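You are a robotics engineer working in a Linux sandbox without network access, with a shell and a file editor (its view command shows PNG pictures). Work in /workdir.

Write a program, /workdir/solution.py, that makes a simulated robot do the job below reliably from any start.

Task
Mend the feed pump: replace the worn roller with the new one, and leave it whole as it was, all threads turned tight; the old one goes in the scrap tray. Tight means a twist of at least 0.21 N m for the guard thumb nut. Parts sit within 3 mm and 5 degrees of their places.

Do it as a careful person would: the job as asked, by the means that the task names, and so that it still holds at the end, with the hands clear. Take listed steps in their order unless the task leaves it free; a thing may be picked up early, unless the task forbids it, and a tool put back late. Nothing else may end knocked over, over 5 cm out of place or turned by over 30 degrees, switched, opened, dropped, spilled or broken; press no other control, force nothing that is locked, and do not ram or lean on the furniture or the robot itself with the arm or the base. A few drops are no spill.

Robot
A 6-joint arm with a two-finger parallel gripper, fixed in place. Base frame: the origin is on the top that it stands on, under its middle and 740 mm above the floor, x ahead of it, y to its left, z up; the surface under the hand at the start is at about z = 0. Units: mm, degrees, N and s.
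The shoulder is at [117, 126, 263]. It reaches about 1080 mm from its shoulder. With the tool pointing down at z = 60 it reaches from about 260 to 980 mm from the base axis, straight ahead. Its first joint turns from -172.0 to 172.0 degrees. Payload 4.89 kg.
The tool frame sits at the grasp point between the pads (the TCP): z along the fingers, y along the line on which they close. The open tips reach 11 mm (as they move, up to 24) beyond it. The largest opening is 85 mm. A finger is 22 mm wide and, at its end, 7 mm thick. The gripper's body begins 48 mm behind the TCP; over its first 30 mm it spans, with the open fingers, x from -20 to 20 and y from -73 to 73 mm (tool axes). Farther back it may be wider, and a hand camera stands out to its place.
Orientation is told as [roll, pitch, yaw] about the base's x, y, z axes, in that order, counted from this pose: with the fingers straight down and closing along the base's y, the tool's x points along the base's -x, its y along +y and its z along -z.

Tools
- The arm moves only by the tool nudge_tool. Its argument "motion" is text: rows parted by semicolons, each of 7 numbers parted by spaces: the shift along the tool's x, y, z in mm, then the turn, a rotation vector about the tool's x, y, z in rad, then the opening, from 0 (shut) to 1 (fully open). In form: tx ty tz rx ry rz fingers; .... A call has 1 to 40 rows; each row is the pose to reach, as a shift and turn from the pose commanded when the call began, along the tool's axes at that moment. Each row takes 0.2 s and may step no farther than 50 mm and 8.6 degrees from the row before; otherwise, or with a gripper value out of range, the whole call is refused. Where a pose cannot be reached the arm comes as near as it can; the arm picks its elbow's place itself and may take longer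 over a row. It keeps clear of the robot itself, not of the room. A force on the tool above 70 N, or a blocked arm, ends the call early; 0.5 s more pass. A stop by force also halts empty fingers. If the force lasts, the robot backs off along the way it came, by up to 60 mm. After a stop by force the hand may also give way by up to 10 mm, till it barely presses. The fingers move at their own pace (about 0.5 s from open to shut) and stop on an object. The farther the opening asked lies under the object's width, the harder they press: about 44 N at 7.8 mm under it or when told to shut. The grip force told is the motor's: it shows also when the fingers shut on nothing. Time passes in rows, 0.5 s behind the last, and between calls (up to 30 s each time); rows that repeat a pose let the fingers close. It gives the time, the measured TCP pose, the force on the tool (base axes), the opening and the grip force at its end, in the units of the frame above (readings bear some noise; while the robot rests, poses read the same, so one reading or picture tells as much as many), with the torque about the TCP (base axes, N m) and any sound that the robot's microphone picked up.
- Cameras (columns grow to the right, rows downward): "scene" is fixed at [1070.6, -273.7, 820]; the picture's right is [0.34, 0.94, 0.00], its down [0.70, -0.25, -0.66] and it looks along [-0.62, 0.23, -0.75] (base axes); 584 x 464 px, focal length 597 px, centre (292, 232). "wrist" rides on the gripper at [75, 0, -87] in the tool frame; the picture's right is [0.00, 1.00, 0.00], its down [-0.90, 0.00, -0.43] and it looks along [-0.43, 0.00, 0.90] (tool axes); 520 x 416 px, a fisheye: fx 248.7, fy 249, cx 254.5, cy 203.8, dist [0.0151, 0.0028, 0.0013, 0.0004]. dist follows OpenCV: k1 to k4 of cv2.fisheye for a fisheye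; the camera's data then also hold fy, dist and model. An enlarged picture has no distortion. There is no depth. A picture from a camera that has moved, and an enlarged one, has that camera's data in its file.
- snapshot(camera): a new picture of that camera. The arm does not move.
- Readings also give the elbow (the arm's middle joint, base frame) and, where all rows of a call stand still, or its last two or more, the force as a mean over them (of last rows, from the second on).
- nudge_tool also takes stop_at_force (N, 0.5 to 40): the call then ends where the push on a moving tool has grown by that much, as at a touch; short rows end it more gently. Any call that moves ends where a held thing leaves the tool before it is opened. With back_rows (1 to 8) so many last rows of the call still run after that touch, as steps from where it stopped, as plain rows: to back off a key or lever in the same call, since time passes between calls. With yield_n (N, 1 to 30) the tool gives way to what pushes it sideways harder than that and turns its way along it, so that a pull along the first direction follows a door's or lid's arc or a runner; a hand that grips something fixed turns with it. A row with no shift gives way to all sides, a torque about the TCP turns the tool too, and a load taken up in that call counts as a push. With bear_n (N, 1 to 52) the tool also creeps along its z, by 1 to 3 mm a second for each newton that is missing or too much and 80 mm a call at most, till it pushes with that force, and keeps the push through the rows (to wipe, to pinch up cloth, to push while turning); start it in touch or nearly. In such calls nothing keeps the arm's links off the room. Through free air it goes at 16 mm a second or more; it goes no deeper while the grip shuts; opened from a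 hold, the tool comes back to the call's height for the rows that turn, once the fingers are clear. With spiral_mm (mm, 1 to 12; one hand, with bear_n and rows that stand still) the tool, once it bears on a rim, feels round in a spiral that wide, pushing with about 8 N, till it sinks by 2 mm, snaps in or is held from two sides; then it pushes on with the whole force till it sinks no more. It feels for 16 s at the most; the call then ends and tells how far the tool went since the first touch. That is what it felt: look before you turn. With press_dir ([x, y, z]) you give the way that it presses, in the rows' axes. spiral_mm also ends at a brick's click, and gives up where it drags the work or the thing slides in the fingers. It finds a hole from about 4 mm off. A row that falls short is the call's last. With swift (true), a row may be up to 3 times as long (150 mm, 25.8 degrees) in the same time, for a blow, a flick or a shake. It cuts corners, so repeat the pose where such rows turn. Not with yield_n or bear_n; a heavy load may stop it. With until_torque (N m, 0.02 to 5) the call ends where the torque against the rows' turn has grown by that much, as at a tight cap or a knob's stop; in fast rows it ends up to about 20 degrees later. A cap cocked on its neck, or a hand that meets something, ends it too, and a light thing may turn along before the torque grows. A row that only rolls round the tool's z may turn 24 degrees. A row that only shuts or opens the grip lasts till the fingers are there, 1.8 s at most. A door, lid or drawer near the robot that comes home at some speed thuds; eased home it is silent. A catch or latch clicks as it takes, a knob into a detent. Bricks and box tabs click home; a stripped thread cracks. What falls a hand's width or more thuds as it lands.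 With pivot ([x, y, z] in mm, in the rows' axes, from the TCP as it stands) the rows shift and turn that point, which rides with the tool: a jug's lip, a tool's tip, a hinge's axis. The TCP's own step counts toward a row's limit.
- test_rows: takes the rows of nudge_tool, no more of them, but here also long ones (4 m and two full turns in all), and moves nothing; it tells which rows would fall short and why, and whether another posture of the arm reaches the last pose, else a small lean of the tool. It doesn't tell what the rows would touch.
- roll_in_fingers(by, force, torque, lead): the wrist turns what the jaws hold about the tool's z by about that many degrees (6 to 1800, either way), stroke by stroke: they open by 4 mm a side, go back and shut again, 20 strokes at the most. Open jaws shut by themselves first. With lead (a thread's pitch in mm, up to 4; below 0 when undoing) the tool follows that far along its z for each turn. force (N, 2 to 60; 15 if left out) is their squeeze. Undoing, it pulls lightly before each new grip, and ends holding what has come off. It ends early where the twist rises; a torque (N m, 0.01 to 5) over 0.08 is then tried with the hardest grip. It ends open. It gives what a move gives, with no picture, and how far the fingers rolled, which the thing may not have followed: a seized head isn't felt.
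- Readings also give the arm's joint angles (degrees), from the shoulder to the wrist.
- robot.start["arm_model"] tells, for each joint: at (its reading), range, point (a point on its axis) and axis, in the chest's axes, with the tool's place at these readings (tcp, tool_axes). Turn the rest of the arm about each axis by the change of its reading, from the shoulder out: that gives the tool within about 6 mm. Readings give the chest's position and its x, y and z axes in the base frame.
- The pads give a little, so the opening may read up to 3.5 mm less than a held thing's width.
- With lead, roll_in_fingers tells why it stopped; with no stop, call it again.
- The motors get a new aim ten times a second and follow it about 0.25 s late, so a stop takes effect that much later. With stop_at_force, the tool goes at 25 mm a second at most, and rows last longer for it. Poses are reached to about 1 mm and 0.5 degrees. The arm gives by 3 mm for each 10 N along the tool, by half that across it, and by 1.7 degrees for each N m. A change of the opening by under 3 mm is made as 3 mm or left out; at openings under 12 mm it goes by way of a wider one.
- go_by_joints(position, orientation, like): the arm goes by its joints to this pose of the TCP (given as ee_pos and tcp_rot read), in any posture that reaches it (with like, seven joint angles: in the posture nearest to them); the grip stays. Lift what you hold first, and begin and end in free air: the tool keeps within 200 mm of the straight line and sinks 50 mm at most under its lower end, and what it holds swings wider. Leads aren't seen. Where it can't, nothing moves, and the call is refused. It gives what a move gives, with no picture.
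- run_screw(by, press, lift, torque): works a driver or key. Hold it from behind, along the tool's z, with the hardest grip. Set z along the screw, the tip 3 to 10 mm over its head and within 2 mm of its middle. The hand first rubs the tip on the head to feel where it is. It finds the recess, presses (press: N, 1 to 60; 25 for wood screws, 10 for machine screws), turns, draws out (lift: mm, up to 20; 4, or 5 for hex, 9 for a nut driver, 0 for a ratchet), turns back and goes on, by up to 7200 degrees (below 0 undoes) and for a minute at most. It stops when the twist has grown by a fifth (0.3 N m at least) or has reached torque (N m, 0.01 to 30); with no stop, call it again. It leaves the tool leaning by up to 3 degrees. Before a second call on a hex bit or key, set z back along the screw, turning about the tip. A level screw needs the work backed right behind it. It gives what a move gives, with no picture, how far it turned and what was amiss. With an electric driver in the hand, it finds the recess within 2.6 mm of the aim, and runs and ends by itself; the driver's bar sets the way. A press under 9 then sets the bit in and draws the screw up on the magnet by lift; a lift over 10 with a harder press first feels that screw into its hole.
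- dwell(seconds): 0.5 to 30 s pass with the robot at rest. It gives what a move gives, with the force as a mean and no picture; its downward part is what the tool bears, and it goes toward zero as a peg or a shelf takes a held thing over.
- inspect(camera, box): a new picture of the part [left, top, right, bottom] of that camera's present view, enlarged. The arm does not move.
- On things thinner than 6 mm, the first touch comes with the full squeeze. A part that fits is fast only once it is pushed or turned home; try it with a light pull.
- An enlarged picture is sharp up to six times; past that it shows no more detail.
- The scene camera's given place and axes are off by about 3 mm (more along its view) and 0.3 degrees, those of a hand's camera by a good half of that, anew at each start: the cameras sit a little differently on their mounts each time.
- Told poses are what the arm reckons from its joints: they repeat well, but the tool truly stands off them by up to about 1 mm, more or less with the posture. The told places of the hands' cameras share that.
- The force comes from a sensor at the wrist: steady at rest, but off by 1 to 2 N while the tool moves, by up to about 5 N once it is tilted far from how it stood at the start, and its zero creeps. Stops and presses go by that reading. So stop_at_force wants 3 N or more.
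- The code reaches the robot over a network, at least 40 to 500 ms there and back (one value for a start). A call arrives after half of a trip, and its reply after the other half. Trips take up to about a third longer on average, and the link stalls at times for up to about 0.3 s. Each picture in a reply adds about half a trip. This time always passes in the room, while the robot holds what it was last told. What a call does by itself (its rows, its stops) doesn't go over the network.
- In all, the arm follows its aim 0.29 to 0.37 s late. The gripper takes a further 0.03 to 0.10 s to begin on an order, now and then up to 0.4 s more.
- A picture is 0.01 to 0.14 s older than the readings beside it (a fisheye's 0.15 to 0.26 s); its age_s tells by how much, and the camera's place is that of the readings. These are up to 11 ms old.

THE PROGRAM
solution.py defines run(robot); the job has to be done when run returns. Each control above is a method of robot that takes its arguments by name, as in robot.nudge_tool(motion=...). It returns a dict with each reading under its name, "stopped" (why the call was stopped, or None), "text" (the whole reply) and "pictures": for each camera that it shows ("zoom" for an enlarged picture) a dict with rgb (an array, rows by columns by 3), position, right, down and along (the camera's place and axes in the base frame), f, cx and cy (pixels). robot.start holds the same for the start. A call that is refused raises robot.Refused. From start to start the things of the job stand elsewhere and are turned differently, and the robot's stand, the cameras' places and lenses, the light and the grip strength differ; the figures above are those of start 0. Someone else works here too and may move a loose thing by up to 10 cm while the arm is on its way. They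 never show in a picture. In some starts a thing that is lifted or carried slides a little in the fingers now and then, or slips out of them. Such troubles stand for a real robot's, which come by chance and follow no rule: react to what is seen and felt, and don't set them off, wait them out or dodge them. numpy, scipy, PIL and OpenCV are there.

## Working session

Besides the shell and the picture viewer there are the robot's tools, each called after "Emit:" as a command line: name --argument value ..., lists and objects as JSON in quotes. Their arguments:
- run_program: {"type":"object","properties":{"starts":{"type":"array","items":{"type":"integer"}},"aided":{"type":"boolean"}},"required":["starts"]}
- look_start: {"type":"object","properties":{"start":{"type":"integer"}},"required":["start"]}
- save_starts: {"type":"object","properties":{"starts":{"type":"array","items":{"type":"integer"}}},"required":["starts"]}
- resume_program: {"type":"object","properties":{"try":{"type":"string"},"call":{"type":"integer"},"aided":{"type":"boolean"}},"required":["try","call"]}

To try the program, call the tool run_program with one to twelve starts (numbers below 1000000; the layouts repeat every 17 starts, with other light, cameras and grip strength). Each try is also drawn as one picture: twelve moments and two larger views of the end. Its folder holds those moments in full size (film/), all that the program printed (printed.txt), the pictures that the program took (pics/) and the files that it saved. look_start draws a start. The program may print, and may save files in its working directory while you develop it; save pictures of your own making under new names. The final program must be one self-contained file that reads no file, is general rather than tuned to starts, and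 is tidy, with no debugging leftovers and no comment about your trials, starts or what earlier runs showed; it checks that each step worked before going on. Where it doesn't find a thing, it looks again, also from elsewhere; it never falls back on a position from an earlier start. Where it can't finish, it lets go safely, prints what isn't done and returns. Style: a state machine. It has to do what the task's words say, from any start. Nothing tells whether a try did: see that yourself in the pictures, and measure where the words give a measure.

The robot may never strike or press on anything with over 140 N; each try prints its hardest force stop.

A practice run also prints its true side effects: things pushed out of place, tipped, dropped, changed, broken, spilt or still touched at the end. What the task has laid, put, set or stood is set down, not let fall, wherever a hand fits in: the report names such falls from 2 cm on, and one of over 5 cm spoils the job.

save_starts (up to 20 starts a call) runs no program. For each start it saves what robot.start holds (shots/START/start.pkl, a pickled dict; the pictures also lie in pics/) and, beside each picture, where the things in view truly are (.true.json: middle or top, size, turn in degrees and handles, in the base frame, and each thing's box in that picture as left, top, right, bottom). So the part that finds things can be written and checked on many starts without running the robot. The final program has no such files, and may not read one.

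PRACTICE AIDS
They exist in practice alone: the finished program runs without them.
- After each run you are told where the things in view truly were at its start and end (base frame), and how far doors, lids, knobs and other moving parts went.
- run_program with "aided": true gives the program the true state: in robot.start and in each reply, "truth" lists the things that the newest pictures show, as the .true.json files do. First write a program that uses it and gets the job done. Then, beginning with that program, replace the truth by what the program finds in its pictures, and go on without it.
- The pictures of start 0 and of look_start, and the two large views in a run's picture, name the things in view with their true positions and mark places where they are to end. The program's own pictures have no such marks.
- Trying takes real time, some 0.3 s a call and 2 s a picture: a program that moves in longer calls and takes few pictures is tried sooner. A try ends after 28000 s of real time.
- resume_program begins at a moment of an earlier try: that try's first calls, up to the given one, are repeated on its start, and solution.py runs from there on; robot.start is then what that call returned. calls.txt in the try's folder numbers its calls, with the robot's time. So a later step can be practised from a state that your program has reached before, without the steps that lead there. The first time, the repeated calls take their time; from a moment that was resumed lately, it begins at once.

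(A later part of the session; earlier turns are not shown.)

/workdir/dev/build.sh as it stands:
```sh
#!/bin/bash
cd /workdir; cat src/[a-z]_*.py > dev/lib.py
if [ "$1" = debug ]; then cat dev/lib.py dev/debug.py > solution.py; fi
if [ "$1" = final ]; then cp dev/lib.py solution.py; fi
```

```bash
cd /workdir; cat src/g_job.py; ls dev; cat dev/debug*.py 2>/dev/null | head -150
```

```text
# ---------------------------------------------------------------- the job

PITCH = 1.25
THREAD = 8.0  # how high a nut sits over its seat at the start of the thread
TIGHT = 0.40  # N m, with a margin over what is asked
MOST_VISITS = 10  # of one state for one part


class Job(Worker):
    """The state machine. Each state does one step, checks it and returns the next state."""

    def __init__(self, robot):
        super().__init__(robot)
        self.to_remove = [*self.nuts, self.guard, self.spider, self.worn]
        self.to_fit = [self.new, self.spider, self.guard, *self.nuts]
        self.sought = None  # the thing that has to be found again

    # ---- finding

    def survey(self):
        """Find the pump, the tray and the new roller, and map the free places."""
        start, bench = self.robot.start, self.bench
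        views = [View(start["pictures"]["scene"], start)]
        rough = bench.blobs(views[0], self.pump, [], DECK_Z) + bench.blobs(self.arm.lens, self.pump, [], DECK_Z)
        missing = [self.pump, self.tray, self.new]
        for view in self.overviews(np.array(rough[0][:2]) if rough else self.arm.aim[:2, 3]):
            views.append(view)
            missing = [thing for thing in missing if not self.spot(thing, view)]
            if not missing and len(views) > 3:
                bench.observe(views, self.known())
                return self.calibrate
        print("not found yet:", ", ".join(thing.name for thing in missing))
        return self.survey

    def calibrate(self):
        """Look at the pump from three sides, which tells how the hand camera really sits."""
        arm, pump, solids, views = self.arm, self.pump, self.shape_of(self.pump), []
        for angle, height in ((-20, 250), (70, 200), (160, 200)):
            arm.through(self.way_to(arm.with_wrist(pointing_down((*pump.pose[:2, 3], height), 0), angle)), FULL_OPENING)
            views.append(self.close_up(pump, pump.pose, 14))
        fit = Fit(views, solids, search(views[0], solids, pump.pose, 8), mount=arm.mount, reaches=(10, 8, 6, 4, 3, 2, 2))
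        either_way = (fit.pose, fit.pose @ flat(0, 0, 0, 180))
        pump.pose = max(either_way, key=lambda m: Fit(views, solids, m, reaches=(2,)).match)
        if min(Fit([view], solids, pump.pose, (0.2, 0.2, 0, 0, 0, 0), reaches=(2,)).match for view in views) < GOOD_MATCH:
            return self.survey
        arm.mount = fit.mount
        return self.choose

    def find_again(self):
        """Search the bench for a thing that is not where it was."""
        thing = self.sought
        for view in self.overviews(thing.pose[:3, 3]):
            if self.spot(thing, view):
                self.bench.observe([view], self.known(), around=thing.pose[:3, 3])
                return self.choose
        return self.find_again

    def tell_worn(self):
        """See which of the three rollers is the brown one."""
        arm, pump = self.arm, self.pump
        arm.through(self.way_to(pointing_down((*pump.pose[:2, 3], CARRY_Z), yaw_of(arm.aim))), 60)
        self.look_again(pump)
        view, warmth = self.close_up(pump, pump.pose), []
        for pin in PINS:
            face = [(*np.add(pin, polar(7, a)), SPIDER_Z) for a in range(0, 360, 20)]
            red, _, blue = np.median(view.read(view.rgb, view.project(apply(pump.pose, face))), axis=0)
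            warmth.append(math.log((red + 8) / (blue + 8)))
        *sound, worn = np.argsort(warmth)
        if warmth[worn] - warmth[sound[1]] < 0.15:
            raise Trouble("no roller looks worn")
        self.worn.seat = self.new.seat = flat(*PINS[worn], ROLLER_Z, PIN_ANGLES[worn])
        pump.solids = DRIVE + [s for k in sound for s in placed(NEW_ROLLER[:1], flat(*PINS[k], ROLLER_Z))]
        return self.choose

    # ---- what comes next

    def choose(self):
        """Pick the next step from what is still to do."""
        if not self.to_remove and not self.to_fit:
            return self.finish
        part = self.part = (self.to_remove or self.to_fit)[0]
        if self.in_hand is not None:
            if part is self.worn:
                return self.scrap
            return self.slip_on if not self.to_remove and self.held_plainly() else self.park
        if not part.fitted:
            return self.fetch
        if not self.to_remove:
            return self.screw_on if part in self.nuts else self.check_seat
        if part.seat is None:
            return self.tell_worn
        return self.unscrew if part in self.nuts else self.lift_off

    # ---- taking apart

    def grip_nut(self, angle):
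        """Take hold of the nut on its stud, with the wrist at this angle."""
        nut = self.part
        self.known()
        self.reach_for(nut, self.arm.with_wrist(nut.pose @ nut.plain_holds()[0], angle))
        self.take_hold(nut)

    def swing_back(self, axis, angle, z):
        """Rows that open the fingers, turn the wrist to an angle at a height, and shut them again."""
        arm, wide = self.arm, 38.0
        here = pointing_down((*axis, z), yaw_of(arm.aim))
        back = arm.leg(here, arm.with_wrist(here, angle))
        return [(here, 0), (here, wide)] + [(m, wide) for m in back + back[-1:]] + [(back[-1], 0)]

    def stroke(self, start, angle, roll=23.0):
        """Rows that turn a held nut till the wrist is at an angle, following its thread."""
        end = self.arm.with_wrist(start, angle)
        spin = self.arm.spin(start, end)
        return [(m, 0) for m in self.arm.leg(start, shifted(end, PITCH * spin / 360 * UP), spin=spin, roll=roll)]

    def unscrew(self):
        """Turn a nut off stroke by stroke; a light pull after each tells whether it is free."""
        arm, nut = self.arm, self.part
        self.grip_nut(WRIST_LIMIT)
        axis, rows = arm.aim[:2, 3], []
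        for _ in range(14):
            rows += self.stroke(rows[-1][0] if rows else arm.aim, -WRIST_LIMIT)
            level = rows[-1][0][2, 3]
            stopped = arm.follow(rows + [(shifted(rows[-1][0], 2.2 * UP), 0)] * 2)
            arm.check_grip(stopped)
            if stopped:
                break
            if arm.tool[2, 3] > level + 1.3:
                nut.fitted, nut.pose = False, None
                if not arm.feel(14 * UP, 9):
                    return self.park
                nut.fitted = True
            rows = self.swing_back(axis, WRIST_LIMIT, level)
        self.let_go()
        raise Trouble("the %s does not come off" % nut.name)

    def lift_off(self):
        """Draw the guard, the spider or the worn roller off its studs or pins."""
        part = self.part
        self.known()
        self.reach_for(part, self.plan_grasp(part))
        self.take_hold(part)
        part.fitted, part.pose = False, None
        if self.arm.feel((part.travel + 4) * UP, 15):
            self.let_go()
            part.fitted = True
            raise Trouble("the %s sticks" % part.name)
        return self.choose

    def park(self):
        """Set the held part down on a free place of the bench."""
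        arm, part = self.arm, self.part
        for _ in range(4):
            place = self.plan_parking(part)
            arm.through(self.way_to(at_height(place, CARRY_Z)))
            self.look_around(place[:3, 3])
            points = np.vstack([apply(place, hand_rim(part.opening)), part.underside(place @ self.in_hand)])
            if self.room(but=part).beside(points) > 3:
                break
        else:
            raise Trouble("there is no room for the %s" % part.name)
        arm.move(shifted(place, 40 * UP))
        self.set_down(0)
        if part in self.to_remove:
            self.to_remove.remove(part)
        return self.choose

    def scrap(self):
        """Set the worn roller down in the middle of the tray."""
        arm, part, tray = self.arm, self.part, self.tray
        level = pointing_down((0, 0, 4), 0)
        level = shifted(level, -part.lowest(level @ self.in_hand) * UP + 4 * UP)
        tools = np.array([tray.pose @ flat(0, 0, 0, yaw) @ level for yaw in range(0, 360, 15)])
        place = self.roomiest(tools, part.opening, self.room(but=tray))
        if place is None:
            raise Trouble("the tray is out of reach")
        over_tray = np.linalg.inv(tray.pose) @ place
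        arm.through(self.way_to(at_height(place, CARRY_Z)))
        self.look_again(tray, 14)
        arm.move(shifted(tray.pose @ over_tray, 50 * UP))
        self.set_down(4)
        self.to_remove.remove(part)
        return self.choose

    # ---- putting together

    def fetch(self):
        """Pick a loose part up."""
        part = self.part
        self.reach_for(part, self.plan_grasp(part))
        self.take_hold(part)
        part.pose = None
        return self.choose

    def seat_for_tool(self, turned):
        """The tool pose that puts the held part on its seat, with the tool turned about this far on the pump."""
        part = self.part
        seat = self.pump.pose @ part.seat
        yaw = yaw_of(self.pump.pose) + turned
        if part.period:
            yaw -= wrap(yaw_of(pointing_down((0, 0, 0), yaw) @ self.in_hand) - yaw_of(seat), part.period)
        tool = pointing_down((0, 0, 0), yaw)
        return shifted(tool, seat[:3, 3] - (tool @ self.in_hand)[:3, 3])

    def above_seat(self):
        """How high the held part's foot is over its seat."""
        return (self.arm.tool @ self.in_hand)[2, 3] - self.part.seat[2, 3]

    def slip_on(self):
        """Put the held part over its pins or studs and lower it."""
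        arm, part = self.arm, self.part
        seat = self.pump.pose @ part.seat
        if part in self.nuts:
            first = arm.with_wrist(seat @ part.plain_holds()[0], -WRIST_LIMIT)
        else:
            first = self.roomiest(seat @ part.plain_holds((0, 180) if part is self.new else None), part.opening, self.room())
            if first is None:
                raise Trouble("the fingers cannot get at the seat of the %s" % part.name)
        turned = yaw_of(first) - yaw_of(self.pump.pose)
        arm.through(self.way_to(at_height(self.seat_for_tool(turned), max(CARRY_Z, first[2, 3] + part.travel + 14))))
        self.look_again(self.pump)
        arm.move(shifted(self.seat_for_tool(turned), (part.travel + 12) * UP))
        if not self.watch_held() or not self.held_plainly():
            return self.park
        self.look_again(self.pump, 4)
        home = THREAD + 2 if part in self.nuts else 2
        for offset in [(0, 0)] + [polar(r, a) for r, step in ((1.3, 60), (2.6, 40)) for a in range(0, 360, step)]:
            arm.settle(shifted(self.seat_for_tool(turned), (*offset, part.travel + 4)))
            arm.feel(-(self.above_seat() + 3) * UP, 5, step=3)
            if self.above_seat() > home:
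                self.watch_held()
            if self.above_seat() < home:
                break
            arm.feel((part.travel + 4 - self.above_seat()) * UP, 15)
        else:
            raise Trouble("the %s does not go on" % part.name)
        part.fitted = True
        if part in self.nuts:
            return self.screw_on
        self.let_go()
        return self.check_seat

    def screw_on(self):
        """Run the nut down its stud."""
        arm, nut = self.arm, self.part
        if self.in_hand is None:
            self.grip_nut(-WRIST_LIMIT)
        axis = (self.pump.pose @ nut.seat)[:2, 3]
        arm.move(pointing_down(arm.aim[:3, 3] - 0.6 * UP, yaw_of(arm.aim)))
        for _ in range(12):
            if arm.follow(self.stroke(arm.aim, WRIST_LIMIT, 23 if self.above_seat() > 1.5 else 12), until_torque=0.12):
                return self.tighten
            grip = NUT_Z + self.above_seat() + nut.grip_height
            rows = self.swing_back(axis, -WRIST_LIMIT, grip)
            arm.follow([(arm.aim, rows[1][1])] + rows[1:])
            self.in_hand = pose((0, 0, nut.grip_height), DOWN)
        self.let_go()
        raise Trouble("the %s does not take the thread" % nut.name)

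    def tighten(self):
        """Turn the nut in small steps till the twist, read at rest, is enough."""
        arm, nut = self.arm, self.part
        arm.check_grip()
        if arm.wrist > WRIST_LIMIT - 50:
            arm.follow(self.swing_back(arm.aim[:2, 3], arm.wrist - 90, arm.aim[2, 3]))
        for _ in range(16):
            step = 6 if arm.twist < TIGHT - 0.2 else 3
            arm.follow([(pose(arm.aim[:3, 3], turn("z", -step) @ arm.aim[:3, :3]), 0)])
            if arm.twist >= TIGHT:
                print("the %s is tight: %.2f N m" % (nut.name, arm.twist))
                self.let_go()
                return self.check_seat
        arm.follow(self.swing_back(arm.aim[:2, 3], -WRIST_LIMIT, arm.aim[2, 3]))
        return self.screw_on

    def check_seat(self):
        """See that the part lies on its seat."""
        part = self.part
        seat = self.pump.pose @ part.seat
        view = self.close_up(part, seat)
        fit = Fit([view], part.solids, search(view, part.solids, seat, 3), (2, 2, 2, 0, 0, 3 if part.period else 0),
                  reaches=(6, 4, 3, 2))
        if fit.match < 0.5 or np.linalg.norm((fit.pose - seat)[:3, 3]) > 3:
            raise Trouble("the %s is not on its seat" % part.name)
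        self.to_fit.remove(part)
        return self.choose

    def finish(self):
        self.arm.move(at_height(self.arm.aim, 260), FULL_OPENING)
        print("The pump is mended.")
        return None

    # ---- when a step fails

    def retrieve(self):
        """Look for a part that has left the fingers."""
        arm, part = self.arm, self.part
        part.fitted, part.pose, self.in_hand = False, arm.tool, None
        arm.move(at_height(arm.aim, max(arm.aim[2, 3], CARRY_Z)), FULL_OPENING)
        self.sought = part
        return self.find_again

    def give_up(self):
        """Put down what is held, take the hand clear and tell what is left to do."""
        for part in self.to_remove:
            print("NOT DONE: the %s is not taken off" % part.name)
        for part in self.to_fit:
            print("NOT DONE: the %s is not fitted" % part.name)
        return None

    def run(self):
        state, visits = self.survey, {}
        while state:
            key = state.__name__, self.part
            visits[key] = visits.get(key, 0) + 1
            if visits[key] > MOST_VISITS and state != self.choose:
                state = self.give_up
            try:
                state = state()
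            except Dropped:
                print("the %s has left the fingers" % self.part.name)
                state = self.retrieve
            except Missing as trouble:
                print(trouble)
                self.sought, state = trouble.thing, self.find_again
            except (Trouble, self.robot.Refused) as trouble:
                print(trouble)
                state = self.choose if self.pump.pose is not None else self.survey


def run(robot):
    Job(robot).run()
base.py
build.sh
debug.py
dims.py
dims2.py
io_.py
lib.py
mont.py
ortho.py
rect.py


# ======== dev instrumentation
import time as _time, os as _os, pickle as _pickle, sys as _sys
_N = [0]
_T = {}
_plain_run = run
def _draw(v, solids, m, name):
    im = v.rgb.astype(np.uint8).copy()
    im[~v.clear] = im[~v.clear] * 0.8 + np.array([30, 0, 30])
    o = Outline(v, solids, m)
    if len(o.points):
        off, st = o.nearest_edges(3)
        for p, d, s in zip(o.pixels, off, st):
            cv2.circle(im, tuple(np.rint(p).astype(int).tolist()), 1, (0, 255, 0) if abs(d) < 1.2 and s > .025 else (255, 0, 0), -1)
    cv2.imwrite(name, im[..., ::-1], [cv2.IMWRITE_JPEG_QUALITY, 80])
_fit_init = Fit.__init__
def _fit(self, views, solids, m, *a, **k):
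    _fit_init(self, views, solids, m, *a, **k)
    _N[0] += 1
    print('      fit#%d %s pic%d match %.2f seen %.2f p %s yaw %.1f tilt %.1f moved %s' % (_N[0], solids[0].group, getattr(views[0], 'n', -1), self.match, self.seen, self.pose[:3, 3].round(1), yaw_of(self.pose), tilt_of(self.pose), (self.pose - m)[:3, 3].round(1)), ('mount %s %s' % (self.mount[:3].round(2), np.degrees(self.mount[3:]).round(2))) if k.get('mount') is not None else '')
    if _T.get('draw', True) and self.match > 0.3:
        _draw(views[0], solids, self.pose, 'fit_%03d.jpg' % _N[0])
Fit.__init__ = _fit
_view_init = View.__init__
def _view(self, picture, reading, on_hand=None, mount=np.zeros(6)):
    _view_init(self, picture, reading, on_hand, mount)
    self.n = _T.get('calls', 0)
    _T.setdefault('views', {})[self.n] = ({k: v for k, v in picture.items() if k != 'rgb'}, {k: reading[k] for k in ('ee_pos', 'tcp_rot', 'gripper_width')}, on_hand, mount, _T.get('truth'), _T.get('state'), None if _T.get('job') is None else _T['job'].in_hand)
View.__init__ = _view
class _Spy:
    def __init__(s, robot):
        s._r = robot; s.start = robot.start; s.Refused = robot.Refused
    def __getattr__(s, name):
        f = getattr(s._r, name)
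        def call(**k):
            r = f(**k)
            _T['calls'] = _T.get('calls', 0) + 1
            if r.get('truth'): _T['truth'] = r['truth']
            if name not in ('snapshot', 'inspect', 'test_rows'):
                extra = [l for l in r['text'].split('\n') if l.split(':')[0] not in ('clock', 'ee_pos', 'tcp_rot', 'contact_force', 'ft_torque', 'gripper_width', 'grip_force', 'joint angles', 'elbow', 'chest position', 'chest axes', 'mean force', "joints allow a turn about the tool's z of")]
                print('    c%d t%.0f n%d %s p%s r%s F%s Tz %.2f w%.1f j6 %.0f %s' % (_T['calls'], r['clock'], k.get('motion', '').count(';') + 1, {a: b for a, b in k.items() if a != 'motion'} or '', r['ee_pos'], r['tcp_rot'], r['contact_force'], r['ft_torque'][2], r['gripper_width'], r['joint angles'][-1], ' | '.join(extra).replace("the commanded pose now lies on the row's line, as far along as the tool got", 'LINE').replace('the force on the tool changed by as much as was asked', 'FORCE')))
            elif r.get('truth'):
                now = sorted((t['name'][-9:], t['centre'], t['yaw'], t['tilt']) for t in r['truth'] if 'centre' in t)
                seen = _T.setdefault('seen', set())
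                new = [t for t in now if str(t) not in seen]
                seen.update(str(t) for t in now)
                if new: print('      truth', ' '.join('%s%s/%d/%d' % (n, [int(v) for v in c], y, t) for n, c, y, t in new))
            return r
        return call
def _trace(name):
    f = getattr(Job, name)
    def g(self, *a, **k):
        _T['state'] = (name, self.part and self.part.name); _T['job'] = self
        print('STATE', name, self.part and self.part.name, 'c%d' % _T.get('calls', 0), 'cpu %.0f' % _time.process_time())
        if not a:
            keep = self.robot, self.arm.robot, self.arm.lens
            self.robot = self.arm.robot = self.arm.lens = None
            _T.setdefault('saves', {})[_T.get('calls', 0)] = (name, _freeze(self))
            self.robot, self.arm.robot, self.arm.lens = keep
        return f(self, *a, **k)
    g.__name__ = name
    setattr(Job, name, g)
def _freeze(job):
    things = {t.name: {k: v for k, v in vars(t).items() if k in ('pose', 'seat', 'fitted', 'last', 'lost')} for t in [job.pump, job.tray, *job.parts]}
    import copy
    return copy.deepcopy(dict(things=things, remove=[p.name for p in job.to_remove], fit=[p.name for p in job.to_fit], part=job.part and job.part.name, in_hand=job.in_hand, aim=job.arm.aim, opening=job.arm.opening, mount=job.arm.mount, bare=np.packbits(job.bench.bare), taken=np.packbits(job.bench.taken), extra={k: v for k, v in vars(job).items() if k in ('axis', 'gripped')}))
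for _n in ('survey', 'calibrate', 'unscrew', 'tell_worn', 'lift_off', 'park', 'scrap', 'fetch', 'slip_on', 'screw_on', 'finish', 'retrieve', 'tighten', 'check_seat', 'stand_up', 'inspect_work', 'regrip', 'find_again', 'give_up', 'locate'):
    if hasattr(Job, _n): _trace(_n)
MOST_VISITS = 4
def run(robot):
    try:
        _plain_run(_Spy(robot))
    finally:
        _pickle.dump({k: _T.get(k) for k in ('views', 'saves')}, open('dbg.pkl', 'wb'))
```

```bash
cd /workdir; dev/build.sh debug; python -c "import solution"
```

```text
(no output)
```

Emit:
run_program --starts '[0,1,3,5]' --aided true

```text
start 0: the program ran to its end; ended at 299 s after 156 calls; force stops 0; side effects: none; picture: runs/012_start0/film.png
truly, at the start (base frame, mm): feed pump drive middle [472.0, -46.0, 69.0], turned 53.0 degrees; roller middle [455.0, -33.0, 73.0], turned 53.0 degrees; roller middle [469.0, -66.0, 73.0], turned 53.0 degrees; roller middle [219.0, -200.0, 13.0], turned 17.0 degrees; rotor spider middle [467.0, -42.0, 97.0], turned 53.0 degrees; rotor guard middle [472.0, -46.0, 125.0], turned 53.0 degrees; guard thumb nut middle [432.0, -98.0, 128.0], turned 53.0 degrees; guard thumb nut middle [512.0, 7.0, 128.0], turned 53.0 degrees; worn roller middle [491.0, -38.0, 73.0], turned 53.0 degrees; scrap tray inside top [721.0, 2.0, 4.0], turned -151.0 degrees; feed pump leaflet middle [558.0, 235.0, 133.0], turned 13.0 degrees; scrap tray middle [721.0, 2.0, 15.0], turned -151.0 degrees
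truly, at the end (base frame, mm): feed pump drive middle [471.0, -45.0, 69.0], turned 53.0 degrees; roller middle [455.0, -33.0, 73.0], turned 53.0 degrees; roller middle [469.0, -66.0, 73.0], turned 53.0 degrees; roller middle [219.0, -200.0, 13.0], turned 17.0 degrees; rotor spider middle [829.0, -63.0, 11.0], turned 60.0 degrees; rotor guard middle [714.0, -137.0, 13.0], turned 0.0 degrees; guard thumb nut middle [582.0, -150.0, 8.0], turned 129.0 degrees; guard thumb nut middle [353.0, -150.0, 8.0], turned 83.0 degrees; worn roller middle [491.0, -37.0, 73.0], turned 53.0 degrees; scrap tray inside top [721.0, 2.0, 4.0], turned -151.0 degrees
.02 w85.3 j6 -16 
    c115 t245 n9  p[361.3, 142.0, 379.2] r[-0.1, 0.0, -4.6] F[0.6, -0.2, 0.3] Tz 0.01 w85.3 j6 6 
    c117 t248 n7  p[622.5, 102.6, 379.6] r[-0.1, 0.1, -4.6] F[-0.3, 0.0, 0.0] Tz 0.01 w85.3 j6 1 
    c119 t251 n9  p[593.5, -267.2, 379.9] r[-0.1, 0.0, -4.6] F[0.3, 0.2, 0.0] Tz 0.02 w85.3 j6 -35 
STATE find_again worn roller c120 cpu 10
    c121 t253 n8  p[453.4, -5.0, 379.7] r[-0.1, 0.0, -4.6] F[0.4, -0.3, 0.1] Tz 0.01 w85.3 j6 -16 
    c123 t256 n6  p[368.2, -199.2, 379.4] r[-0.1, 0.0, -4.6] F[0.3, 0.6, 0.1] Tz 0.01 w85.3 j6 -50 
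    c125 t258 n8  p[658.3, -81.0, 379.5] r[-0.1, 0.1, -4.6] F[-0.1, -0.2, -0.3] Tz 0.02 w85.3 j6 -16 
    c127 t261 n9  p[361.7, 142.5, 380.3] r[-0.1, 0.0, -4.6] F[0.6, -0.3, -0.3] Tz 0.02 w85.3 j6 6 
    c129 t264 n7  p[622.4, 102.0, 379.2] r[-0.1, 0.1, -4.6] F[-0.1, 0.2, 0.1] Tz 0.02 w85.3 j6 1 
    c131 t267 n9  p[593.3, -266.7, 379.6] r[-0.1, 0.0, -4.6] F[0.1, 0.7, -0.1] Tz 0.01 w85.3 j6 -35 
STATE find_again worn roller c132 cpu 10
    c133 t269 n8  p[453.1, -5.0, 379.9] r[-0.1, 0.0, -4.6] F[0.2, 0.0, 0.2] Tz 0.02 w85.3 j6 -16 
    c135 t272 n6  p[368.3, -198.9, 379.6] r[-0.1, 0.0, -4.6] F[-0.1, 0.1, 0.0] Tz 0.02 w85.3 j6 -50 
    c137 t274 n8  p[658.5, -80.8, 379.8] r[-0.1, 0.1, -4.6] F[0.0, 0.0, 0.0] Tz 0.02 w85.3 j6 -16 
    c139 t277 n9  p[361.4, 141.9, 379.5] r[-0.1, 0.0, -4.6] F[0.4, -0.3, -0.6] Tz 0.01 w85.3 j6 6 
    c141 t280 n7  p[622.6, 102.0, 379.4] r[-0.1, 0.1, -4.6] F[-0.3, 0.1, -0.1] Tz 0.03 w85.3 j6 1 
    c143 t283 n9  p[593.0, -267.0, 379.6] r[-0.1, 0.0, -4.6] F[-0.2, 0.4, 0.1] Tz 0.02 w85.3 j6 -35 
STATE find_again worn roller c144 cpu 11
    c145 t285 n8  p[453.4, -4.8, 380.1] r[-0.1, 0.0, -4.6] F[0.1, -0.4, -0.4] Tz 0.02 w85.3 j6 -16 
    c147 t288 n6  p[367.8, -199.1, 379.7] r[-0.1, 0.0, -4.6] F[0.7, 0.4, -0.4] Tz 0.01 w85.3 j6 -50 
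    c149 t290 n8  p[658.4, -80.7, 380.0] r[-0.1, 0.1, -4.6] F[0.0, 0.0, -0.4] Tz 0.02 w85.3 j6 -16 
    c151 t293 n9  p[361.5, 142.3, 379.4] r[-0.1, 0.0, -4.6] F[0.6, 0.2, -0.2] Tz 0.01 w85.3 j6 6 
    c153 t296 n7  p[622.1, 101.7, 379.8] r[-0.1, 0.1, -4.6] F[-0.4, 0.1, -0.1] Tz 0.01 w85.3 j6 1 
    c155 t299 n9  p[593.7, -267.2, 379.8] r[-0.1, 0.1, -4.6] F[0.2, 0.5, 0.0] Tz 0.01 w85.3 j6 -35 
STATE give_up worn roller c156 cpu 11
NOT DONE: the worn roller is not taken off
NOT DONE: the new roller is not fitted
NOT DONE: the spider is not fitted
NOT DONE: the guard is not fitted
NOT DONE: the thumb nut 1 is not fitted
NOT DONE: the thumb nut 2 is not fitted

start 1: the program ran to its end; ended at 340 s after 155 calls; force stops 0; side effects: none; picture: runs/012_start1/film.png
truly, at the start (base frame, mm): feed pump drive middle [499.0, -277.0, 69.0], turned -7.0 degrees; roller middle [501.0, -257.0, 73.0], turned -7.0 degrees; roller middle [480.0, -286.0, 73.0], turned -7.0 degrees; roller middle [387.0, -437.0, 13.0], turned 141.0 degrees; rotor spider middle [500.0, -272.0, 97.0], turned -7.0 degrees; rotor guard middle [499.0, -277.0, 125.0], turned -7.0 degrees; guard thumb nut middle [433.0, -269.0, 128.0], turned -7.0 degrees; guard thumb nut middle [564.0, -286.0, 128.0], turned -7.0 degrees; worn roller middle [516.0, -290.0, 73.0], turned -7.0 degrees; scrap tray inside top [652.0, -436.0, 4.0], turned -21.0 degrees
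truly, at the end (base frame, mm): feed pump drive middle [499.0, -277.0, 69.0], turned -7.0 degrees; roller middle [501.0, -256.0, 73.0], turned -7.0 degrees; roller middle [480.0, -285.0, 73.0], turned -7.0 degrees; roller middle [387.0, -437.0, 13.0], turned 141.0 degrees; rotor spider middle [356.0, -230.0, 11.0], turned -30.0 degrees; rotor guard middle [449.0, -114.0, 13.0], turned 0.0 degrees; guard thumb nut middle [462.0, -402.0, 8.0], turned 53.0 degrees; guard thumb nut middle [366.0, -366.0, 8.0], turned 29.0 degrees; worn roller middle [516.0, -290.0, 73.0], turned -7.0 degrees; scrap tray inside top [652.0, -436.0, 4.0], turned -21.0 degrees; scrap tray middle [652.0, -436.0, 15.0], turned -21.0 degrees
68.8, 379.9] r[0.2, -0.1, -29.3] F[-0.3, -0.3, 0.5] Tz -0.01 w85.0 j6 1 
    c116 t276 n7  p[694.2, -218.5, 379.8] r[0.2, 0.0, -29.4] F[-0.6, -0.1, 1.1] Tz 0.01 w85.0 j6 -1 
    c118 t280 n9  p[512.6, -541.1, 380.1] r[0.2, -0.1, -29.4] F[-0.4, 0.1, 0.7] Tz 0.00 w85.0 j6 -32 
STATE find_again worn roller c119 cpu 10
    c120 t283 n8  p[495.9, -244.1, 380.1] r[0.1, -0.1, -29.3] F[-0.6, -0.2, 0.2] Tz 0.01 w85.0 j6 -16 
    c122 t286 n6  p[336.5, -384.0, 380.1] r[0.2, -0.2, -29.4] F[0.3, 0.2, 0.6] Tz -0.01 w85.0 j6 -42 
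    c124 t289 n8  p[650.0, -399.3, 380.2] r[0.2, 0.0, -29.3] F[-0.9, -0.2, 0.6] Tz 0.01 w85.0 j6 -16 
    c126 t293 n9  p[468.7, -68.4, 379.9] r[0.2, -0.1, -29.3] F[-0.1, -0.3, 0.4] Tz -0.01 w85.0 j6 1 
    c128 t296 n7  p[694.1, -218.8, 379.9] r[0.2, 0.0, -29.4] F[-0.5, 0.2, 0.6] Tz -0.01 w85.0 j6 -1 
    c130 t300 n9  p[512.7, -540.9, 380.6] r[0.1, -0.1, -29.4] F[-0.1, 0.9, 0.4] Tz 0.01 w85.0 j6 -32 
STATE find_again worn roller c131 cpu 10
    c132 t304 n8  p[495.8, -245.1, 380.2] r[0.2, -0.1, -29.4] F[-0.2, -0.4, 0.4] Tz -0.01 w85.0 j6 -16 
    c134 t307 n6  p[336.4, -384.8, 380.4] r[0.2, -0.2, -29.4] F[-0.5, 0.3, 0.7] Tz -0.01 w85.0 j6 -42 
    c136 t310 n8  p[650.1, -399.7, 380.1] r[0.2, 0.0, -29.4] F[-1.0, -0.1, 0.8] Tz 0.01 w85.0 j6 -16 
    c138 t314 n9  p[468.8, -68.7, 379.6] r[0.2, -0.1, -29.3] F[0.0, -0.5, 0.4] Tz 0.00 w85.0 j6 1 
    c140 t317 n7  p[694.2, -218.5, 380.1] r[0.2, 0.0, -29.4] F[-0.8, 0.3, 0.4] Tz 0.00 w85.0 j6 -1 
    c142 t320 n9  p[512.8, -541.2, 380.5] r[0.2, -0.1, -29.4] F[0.2, 0.4, 0.8] Tz 0.01 w85.0 j6 -32 
STATE find_again worn roller c143 cpu 11
    c144 t324 n8  p[495.9, -244.3, 380.0] r[0.1, -0.1, -29.3] F[-0.7, -0.4, 0.6] Tz -0.01 w85.0 j6 -16 
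    c146 t326 n6  p[336.6, -384.8, 380.0] r[0.2, -0.2, -29.4] F[0.0, 0.3, 0.8] Tz -0.02 w85.0 j6 -42 
    c148 t330 n8  p[649.8, -399.8, 380.6] r[0.2, 0.0, -29.4] F[-0.2, 0.2, 0.6] Tz 0.01 w85.0 j6 -16 
    c150 t333 n9  p[468.8, -68.9, 380.0] r[0.2, -0.1, -29.3] F[-0.1, -0.4, 0.7] Tz -0.01 w85.0 j6 1 
    c152 t336 n7  p[694.4, -218.4, 380.1] r[0.2, -0.1, -29.4] F[-0.6, 0.0, 0.7] Tz 0.01 w85.0 j6 -1 
    c154 t340 n9  p[512.8, -541.3, 380.6] r[0.2, -0.1, -29.4] F[-0.1, 0.9, 0.8] Tz -0.02 w85.0 j6 -32 
STATE give_up worn roller c155 cpu 11
NOT DONE: the worn roller is not taken off
NOT DONE: the new roller is not fitted
NOT DONE: the spider is not fitted
NOT DONE: the guard is not fitted
NOT DONE: the thumb nut 1 is not fitted
NOT DONE: the thumb nut 2 is not fitted

start 3: the program ran to its end; ended at 288 s after 157 calls; force stops 0; side effects: none; picture: runs/012_start3/film.png
truly, at the start (base frame, mm): feed pump drive middle [410.0, -203.0, 69.0], turned -4.0 degrees; roller middle [411.0, -182.0, 73.0], turned -4.0 degrees; roller middle [391.0, -212.0, 73.0], turned -4.0 degrees; roller middle [548.0, -118.0, 13.0], turned 121.0 degrees; rotor spider middle [410.0, -197.0, 97.0], turned -4.0 degrees; rotor guard middle [410.0, -203.0, 125.0], turned -4.0 degrees; guard thumb nut middle [344.0, -198.0, 128.0], turned -4.0 degrees; guard thumb nut middle [476.0, -207.0, 128.0], turned -4.0 degrees; worn roller middle [427.0, -214.0, 73.0], turned -4.0 degrees; scrap tray inside top [754.0, -127.0, 4.0], turned -18.0 degrees
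truly, at the end (base frame, mm): feed pump drive middle [410.0, -202.0, 69.0], turned -4.0 degrees; roller middle [411.0, -181.0, 73.0], turned -4.0 degrees; roller middle [391.0, -212.0, 73.0], turned -4.0 degrees; roller middle [548.0, -118.0, 13.0], turned 121.0 degrees; rotor spider middle [373.0, -64.0, 11.0], turned 75.0 degrees; rotor guard middle [727.0, -257.0, 13.0], turned 0.0 degrees; guard thumb nut middle [595.0, -221.0, 8.0], turned 107.0 degrees; guard thumb nut middle [594.0, -161.0, 8.0], turned 90.0 degrees; worn roller middle [427.0, -214.0, 73.0], turned -4.0 degrees; scrap tray inside top [754.0, -127.0, 4.0], turned -18.0 degrees
80.3] r[0.0, 0.0, -26.5] F[-0.3, -0.5, -0.3] Tz 0.00 w85.2 j6 2 
    c118 t240 n7  p[601.7, -134.2, 379.7] r[0.0, 0.2, -26.6] F[-0.2, 0.2, 0.0] Tz -0.01 w85.2 j6 -1 
    c120 t243 n9  p[436.0, -464.7, 380.0] r[0.1, 0.1, -26.6] F[0.1, -0.2, 0.5] Tz -0.01 w85.2 j6 -37 
STATE find_again worn roller c121 cpu 10
    c122 t245 n8  p[404.9, -168.3, 380.1] r[0.0, 0.1, -26.5] F[0.0, -0.4, -0.1] Tz -0.03 w85.2 j6 -20 
    c124 t247 n6  p[252.5, -317.0, 380.8] r[0.1, 0.1, -26.6] F[0.1, 0.0, 0.3] Tz -0.01 w85.2 j6 -53 
    c126 t250 n8  p[566.3, -316.4, 379.6] r[0.0, 0.2, -26.5] F[-0.5, -0.4, -0.3] Tz -0.02 w85.2 j6 -18 
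    c128 t253 n9  p[388.2, -4.1, 380.4] r[0.0, 0.0, -26.5] F[-0.2, -0.2, 0.0] Tz 0.00 w85.2 j6 2 
    c130 t255 n7  p[602.0, -133.4, 379.9] r[0.0, 0.2, -26.6] F[-0.5, -0.4, -0.4] Tz -0.02 w85.2 j6 -1 
    c132 t258 n9  p[435.7, -464.7, 380.4] r[0.1, 0.1, -26.6] F[-0.7, -0.4, 0.3] Tz -0.02 w85.2 j6 -38 
STATE find_again worn roller c133 cpu 10
    c134 t260 n8  p[404.8, -168.7, 380.3] r[0.0, 0.1, -26.5] F[-0.2, -0.5, 0.1] Tz -0.01 w85.2 j6 -20 
    c136 t262 n6  p[252.5, -316.7, 380.1] r[0.1, 0.1, -26.6] F[0.2, 0.4, -0.4] Tz 0.00 w85.2 j6 -53 
    c138 t265 n8  p[565.6, -316.7, 380.2] r[0.0, 0.2, -26.5] F[-0.6, -0.6, -0.2] Tz -0.01 w85.2 j6 -18 
    c140 t268 n9  p[388.6, -4.4, 380.5] r[0.0, 0.0, -26.5] F[0.1, -0.6, -0.3] Tz -0.03 w85.2 j6 2 
    c142 t270 n7  p[602.2, -133.6, 379.7] r[0.0, 0.2, -26.6] F[-0.4, -0.3, -0.9] Tz -0.03 w85.2 j6 -1 
    c144 t273 n9  p[435.7, -464.7, 380.3] r[0.1, 0.1, -26.6] F[-0.4, -0.8, -0.2] Tz -0.01 w85.2 j6 -38 
STATE find_again worn roller c145 cpu 11
    c146 t275 n8  p[404.8, -168.4, 380.0] r[0.0, 0.1, -26.5] F[0.1, -0.9, -1.1] Tz -0.01 w85.2 j6 -20 
    c148 t278 n6  p[252.3, -316.9, 380.2] r[0.1, 0.1, -26.6] F[-0.4, -0.8, 0.2] Tz 0.00 w85.2 j6 -53 
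    c150 t280 n8  p[565.9, -316.5, 380.0] r[0.0, 0.2, -26.5] F[-1.1, -0.2, 0.3] Tz -0.03 w85.2 j6 -18 
    c152 t283 n9  p[388.5, -4.5, 380.4] r[0.0, 0.0, -26.5] F[0.1, -1.0, -0.1] Tz -0.01 w85.2 j6 2 
    c154 t285 n7  p[601.9, -133.7, 380.1] r[0.0, 0.2, -26.6] F[-0.4, -0.7, -0.4] Tz -0.01 w85.2 j6 -1 
    c156 t288 n9  p[435.6, -464.3, 380.1] r[0.1, 0.1, -26.6] F[-0.6, -0.4, -1.0] Tz -0.02 w85.2 j6 -38 
STATE give_up worn roller c157 cpu 11
NOT DONE: the worn roller is not taken off
NOT DONE: the new roller is not fitted
NOT DONE: the spider is not fitted
NOT DONE: the guard is not fitted
NOT DONE: the thumb nut 1 is not fitted
NOT DONE: the thumb nut 2 is not fitted

start 5: the program ran to its end; ended at 317 s after 155 calls; force stops 0; side effects: none; picture: runs/012_start5/film.png
truly, at the start (base frame, mm): feed pump drive middle [520.0, -151.0, 69.0], turned -48.0 degrees; roller middle [500.0, -144.0, 73.0], turned -48.0 degrees; roller middle [324.0, -273.0, 13.0], turned 86.0 degrees; rotor spider middle [524.0, -147.0, 97.0], turned -48.0 degrees; rotor guard middle [520.0, -151.0, 125.0], turned -48.0 degrees; guard thumb nut middle [475.0, -102.0, 128.0], turned -48.0 degrees; guard thumb nut middle [564.0, -200.0, 128.0], turned -48.0 degrees; worn roller middle [524.0, -171.0, 73.0], turned -48.0 degrees; scrap tray inside top [773.0, -50.0, 4.0], turned 19.0 degrees; scrap tray middle [773.0, -50.0, 15.0], turned 19.0 degrees
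truly, at the end (base frame, mm): feed pump drive middle [519.0, -151.0, 69.0], turned -48.0 degrees; roller middle [535.0, -137.0, 73.0], turned -48.0 degrees; roller middle [499.0, -145.0, 73.0], turned -48.0 degrees; roller middle [324.0, -273.0, 13.0], turned 86.0 degrees; rotor spider middle [667.0, -97.0, 11.0], turned -15.0 degrees; rotor guard middle [378.0, -42.0, 13.0], turned 30.0 degrees; guard thumb nut middle [427.0, -233.0, 8.0], turned -23.0 degrees; guard thumb nut middle [629.0, -30.0, 8.0], turned 53.0 degrees; worn roller middle [524.0, -172.0, 73.0], turned -48.0 degrees; scrap tray inside top [773.0, -50.0, 4.0], turned 19.0 degrees
33.8, 36.4, 379.6] r[0.0, 0.1, -18.4] F[-0.7, -0.8, 0.3] Tz 0.00 w85.1 j6 3 
    c116 t261 n7  p[684.4, -67.0, 380.1] r[0.0, 0.2, -18.4] F[-1.4, -0.7, 0.4] Tz -0.01 w85.1 j6 0 
    c118 t264 n9  p[568.9, -418.5, 379.2] r[0.0, 0.2, -18.4] F[-0.6, -0.1, 0.0] Tz -0.01 w85.1 j6 -33 
STATE find_again worn roller c119 cpu 10
    c120 t267 n8  p[495.0, -131.0, 379.5] r[-0.1, 0.2, -18.4] F[-0.7, -0.7, 0.0] Tz -0.01 w85.1 j6 -15 
    c122 t270 n6  p[366.1, -299.4, 379.3] r[0.0, 0.2, -18.4] F[-0.7, -0.3, -0.2] Tz 0.00 w85.1 j6 -44 
    c124 t272 n8  p[676.4, -252.8, 379.8] r[0.0, 0.2, -18.4] F[-1.1, -0.4, 0.7] Tz -0.01 w85.1 j6 -16 
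    c126 t276 n9  p[434.2, 36.7, 379.5] r[0.0, 0.1, -18.4] F[-0.8, -1.2, 0.0] Tz -0.01 w85.1 j6 3 
    c128 t278 n7  p[685.1, -67.0, 379.7] r[0.0, 0.2, -18.4] F[-1.0, -0.7, -0.1] Tz -0.01 w85.1 j6 0 
    c130 t281 n9  p[568.9, -418.2, 379.7] r[0.0, 0.2, -18.4] F[-1.3, 0.0, 0.0] Tz 0.00 w85.1 j6 -33 
STATE find_again worn roller c131 cpu 10
    c132 t284 n8  p[494.7, -130.9, 379.8] r[-0.1, 0.2, -18.4] F[-0.2, -1.3, 0.8] Tz -0.01 w85.1 j6 -16 
    c134 t287 n6  p[366.0, -299.2, 379.5] r[0.0, 0.2, -18.4] F[-0.5, 0.2, 0.4] Tz 0.00 w85.1 j6 -44 
    c136 t290 n8  p[676.3, -252.7, 379.9] r[0.0, 0.2, -18.4] F[-1.1, -1.0, -0.2] Tz 0.00 w85.1 j6 -16 
    c138 t293 n9  p[434.2, 36.5, 379.5] r[0.0, 0.1, -18.4] F[-0.9, 0.1, 0.6] Tz -0.01 w85.1 j6 3 
    c140 t296 n7  p[684.8, -67.3, 379.9] r[0.0, 0.2, -18.4] F[-1.8, -0.1, 0.7] Tz -0.02 w85.1 j6 0 
    c142 t299 n9  p[569.0, -418.6, 379.6] r[0.0, 0.2, -18.4] F[-0.6, -0.5, 0.9] Tz 0.00 w85.1 j6 -33 
STATE find_again worn roller c143 cpu 11
    c144 t302 n8  p[494.8, -130.7, 379.6] r[-0.1, 0.2, -18.4] F[-0.9, -0.7, 0.5] Tz -0.01 w85.1 j6 -15 
    c146 t304 n6  p[366.2, -299.4, 379.5] r[0.0, 0.2, -18.4] F[-0.4, 0.2, 0.3] Tz 0.00 w85.1 j6 -44 
    c148 t307 n8  p[676.1, -252.9, 379.3] r[0.0, 0.2, -18.4] F[-1.4, -0.4, 0.3] Tz -0.01 w85.1 j6 -16 
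    c150 t310 n9  p[434.0, 36.1, 379.7] r[0.0, 0.1, -18.4] F[-0.5, -0.3, 0.3] Tz -0.01 w85.1 j6 3 
    c152 t313 n7  p[684.7, -66.9, 379.2] r[0.0, 0.2, -18.4] F[-1.4, -0.5, 0.3] Tz -0.01 w85.1 j6 0 
    c154 t316 n9  p[568.4, -418.6, 379.3] r[0.0, 0.2, -18.4] F[-0.3, -0.1, 0.3] Tz 0.00 w85.1 j6 -33 
STATE give_up worn roller c155 cpu 11
NOT DONE: the worn roller is not taken off
NOT DONE: the new roller is not fitted
NOT DONE: the spider is not fitted
NOT DONE: the guard is not fitted
NOT DONE: the thumb nut 1 is not fitted
NOT DONE: the thumb nut 2 is not fitted
```

```bash
cd /workdir; grep -n "STATE" runs/012_start0/printed.txt | head -20; awk '/STATE tell_worn/{f=1} f{print; n++} n>22{exit}' runs/012_start0/printed.txt | cut -c1-230; for s in 1 3 5; do awk '/STATE lift_off worn/{f=1} f{print; n++} n>8{exit}' runs/012_start$s/printed.txt | cut -c1-200; done
```

```text
1:STATE survey None c0 cpu 0
15:STATE calibrate None c10 cpu 4
25:STATE unscrew thumb nut 1 c16 cpu 5
41:STATE park thumb nut 1 c31 cpu 5
52:STATE unscrew thumb nut 2 c40 cpu 6
69:STATE park thumb nut 2 c55 cpu 6
80:STATE lift_off guard c64 cpu 7
90:STATE park guard c73 cpu 7
101:STATE lift_off spider c82 cpu 8
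111:STATE park spider c91 cpu 8
122:STATE tell_worn worn roller c100 cpu 9
126:STATE lift_off worn roller c103 cpu 9
132:STATE find_again worn roller c108 cpu 10
139:STATE find_again worn roller c120 cpu 10
146:STATE find_again worn roller c132 cpu 10
153:STATE find_again worn roller c144 cpu 11
160:STATE give_up worn roller c156 cpu 11
STATE tell_worn worn roller c100 cpu 9
    c101 t228 n13  p[471.4, -45.7, 192.0] r[0.1, -0.1, 90.0] F[0.6, 0.2, 0.2] Tz 0.01 w60.5 j6 -115 
      truth or spider[829, -63, 11]/60/0
      fit#27 body pic102 match 0.88 seen 0.96 p [471.6 -45.9   0. ] yaw 52.3 tilt 0.0 moved [ 0. -0.  0.] 
STATE lift_off worn roller c103 cpu 9
    c105 t232 n6  p[490.3, -38.3, 191.9] r[0.2, -0.1, 22.4] F[0.1, -0.3, 0.0] Tz 0.01 w34.3 j6 -46 
      fit#28 body pic106 match 0.85 seen 0.92 p [472. -46.   0.] yaw 52.3 tilt 0.0 moved [ 0.4 -0.1  0. ] 
    c107 t234 n5  p[490.4, -38.5, 116.0] r[0.2, -0.2, 22.4] F[0.2, 0.3, 0.5] Tz 0.04 w34.3 j6 -46 
      fit#29 worn pic108 match 0.22 seen 1.00 p [491.  -38.1  60. ] yaw 22.3 tilt 0.0 moved [-0.1 -0.1  0. ] 
the worn roller is not where it was
STATE find_again worn roller c108 cpu 10
    c109 t237 n11  p[453.1, -5.4, 380.1] r[-0.1, 0.0, -4.7] F[0.6, -0.3, -0.3] Tz -0.01 w85.3 j6 -16 
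    c111 t240 n6  p[368.3, -198.7, 379.6] r[-0.1, 0.0, -4.6] F[0.4, 0.2, 0.1] Tz 0.02 w85.3 j6 -50 
    c113 t242 n8  p[658.5, -80.9, 379.6] r[-0.1, 0.1, -4.6] F[0.0, 0.0, 0.2] Tz 0.02 w85.3 j6 -16 
    c115 t245 n9  p[361.3, 142.0, 379.2] r[-0.1, 0.0, -4.6] F[0.6, -0.2, 0.3] Tz 0.01 w85.3 j6 6 
    c117 t248 n7  p[622.5, 102.6, 379.6] r[-0.1, 0.1, -4.6] F[-0.3, 0.0, 0.0] Tz 0.01 w85.3 j6 1 
    c119 t251 n9  p[593.5, -267.2, 379.9] r[-0.1, 0.0, -4.6] F[0.3, 0.2, 0.0] Tz 0.02 w85.3 j6 -35 
STATE find_again worn roller c120 cpu 10
    c121 t253 n8  p[453.4, -5.0, 379.7] r[-0.1, 0.0, -4.6] F[0.4, -0.3, 0.1] Tz 0.01 w85.3 j6 -16 
    c123 t256 n6  p[368.2, -199.2, 379.4] r[-0.1, 0.0, -4.6] F[0.3, 0.6, 0.1] Tz 0.01 w85.3 j6 -50 
    c125 t258 n8  p[658.3, -81.0, 379.5] r[-0.1, 0.1, -4.6] F[-0.1, -0.2, -0.3] Tz 0.02 w85.3 j6 -16 
    c127 t261 n9  p[361.7, 142.5, 380.3] r[-0.1, 0.0, -4.6] F[0.6, -0.3, -0.3] Tz 0.02 w85.3 j6 6 
    c129 t264 n7  p[622.4, 102.0, 379.2] r[-0.1, 0.1, -4.6] F[-0.1, 0.2, 0.1] Tz 0.02 w85.3 j6 1 
STATE lift_off worn roller c102 cpu 9
    c104 t258 n5  p[516.6, -290.3, 192.2] r[-0.1, 0.0, -36.9] F[-0.6, 0.1, 0.8] Tz -0.02 w34.3 j6 -10 
      fit#27 body pic105 match 0.91 seen 0.93 p [ 499.3 -277.4    0. ] yaw -7.0 tilt 0.0 moved [-0.4  0.2  0. ] 
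    c106 t260 n5  p[516.6, -290.0, 116.2] r[-0.1, 0.0, -36.8] F[-0.1, 0.0, 1.2] Tz 0.02 w34.3 j6 -10 
      fit#28 worn pic107 match 0.27 seen 1.00 p [ 515.8 -290.3   60. ] yaw -37.0 tilt 0.0 moved [ 0.  -0.2  0. ] 
the worn roller is not where it was
STATE find_again worn roller c107 cpu 10
    c108 t264 n9  p[495.9, -244.2, 380.2] r[0.1, -0.1, -29.3] F[-0.3, -0.4, 0.6] Tz -0.01 w85.0 j6 -16 
    c110 t267 n6  p[336.8, -384.8, 380.4] r[0.2, -0.2, -29.4] F[-0.3, 0.3, 0.6] Tz 0.00 w85.0 j6 -42 
STATE lift_off worn roller c104 cpu 9
    c106 t225 n9  p[427.7, -212.5, 192.2] r[0.0, 0.1, -33.7] F[-0.7, -0.8, -0.5] Tz -0.02 w34.4 j6 -15 
      fit#27 body pic107 match 0.89 seen 0.93 p [ 409.8 -202.6    0. ] yaw -3.8 tilt 0.0 moved [-0.3 -0.2  0. ] 
    c108 t227 n5  p[426.5, -213.5, 116.4] r[0.0, 0.1, -33.7] F[-0.6, -0.4, 0.1] Tz -0.01 w34.4 j6 -15 
      fit#28 worn pic109 match 0.25 seen 1.00 p [ 426.9 -214.    60. ] yaw -33.8 tilt 0.0 moved [-0.1 -0.   0. ] 
the worn roller is not where it was
STATE find_again worn roller c109 cpu 10
    c110 t230 n9  p[405.3, -169.1, 380.6] r[0.0, 0.2, -26.5] F[0.0, -0.7, -0.5] Tz -0.03 w85.2 j6 -20 
    c112 t232 n6  p[252.4, -316.2, 380.2] r[0.1, 0.3, -26.5] F[0.0, 0.0, -0.1] Tz -0.02 w85.2 j6 -53 
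STATE lift_off worn roller c102 cpu 9
    c104 t242 n7  p[524.1, -172.0, 192.3] r[0.2, -0.1, 102.5] F[-0.7, -0.1, 0.2] Tz -0.01 w33.6 j6 -138 
      fit#27 body pic105 match 0.93 seen 0.84 p [ 519.4 -151.4    0. ] yaw -47.6 tilt 0.0 moved [-0. -0.  0.] 
    c106 t245 n5  p[523.9, -171.8, 115.9] r[0.2, -0.1, 102.5] F[-0.8, -0.9, 0.5] Tz 0.00 w33.6 j6 -138 
      fit#28 worn pic107 match 0.38 seen 1.00 p [ 523.8 -171.6   60. ] yaw -77.6 tilt 0.0 moved [-0.1  0.3  0. ] 
the worn roller is not where it was
STATE find_again worn roller c107 cpu 10
    c108 t249 n15  p[495.1, -130.8, 379.6] r[0.0, 0.2, -18.5] F[-0.9, -1.0, 0.0] Tz -0.01 w85.1 j6 -15 
    c110 t252 n6  p[365.9, -298.9, 379.4] r[0.0, 0.2, -18.4] F[-1.1, -0.1, 0.6] Tz -0.01 w85.1 j6 -44 
```

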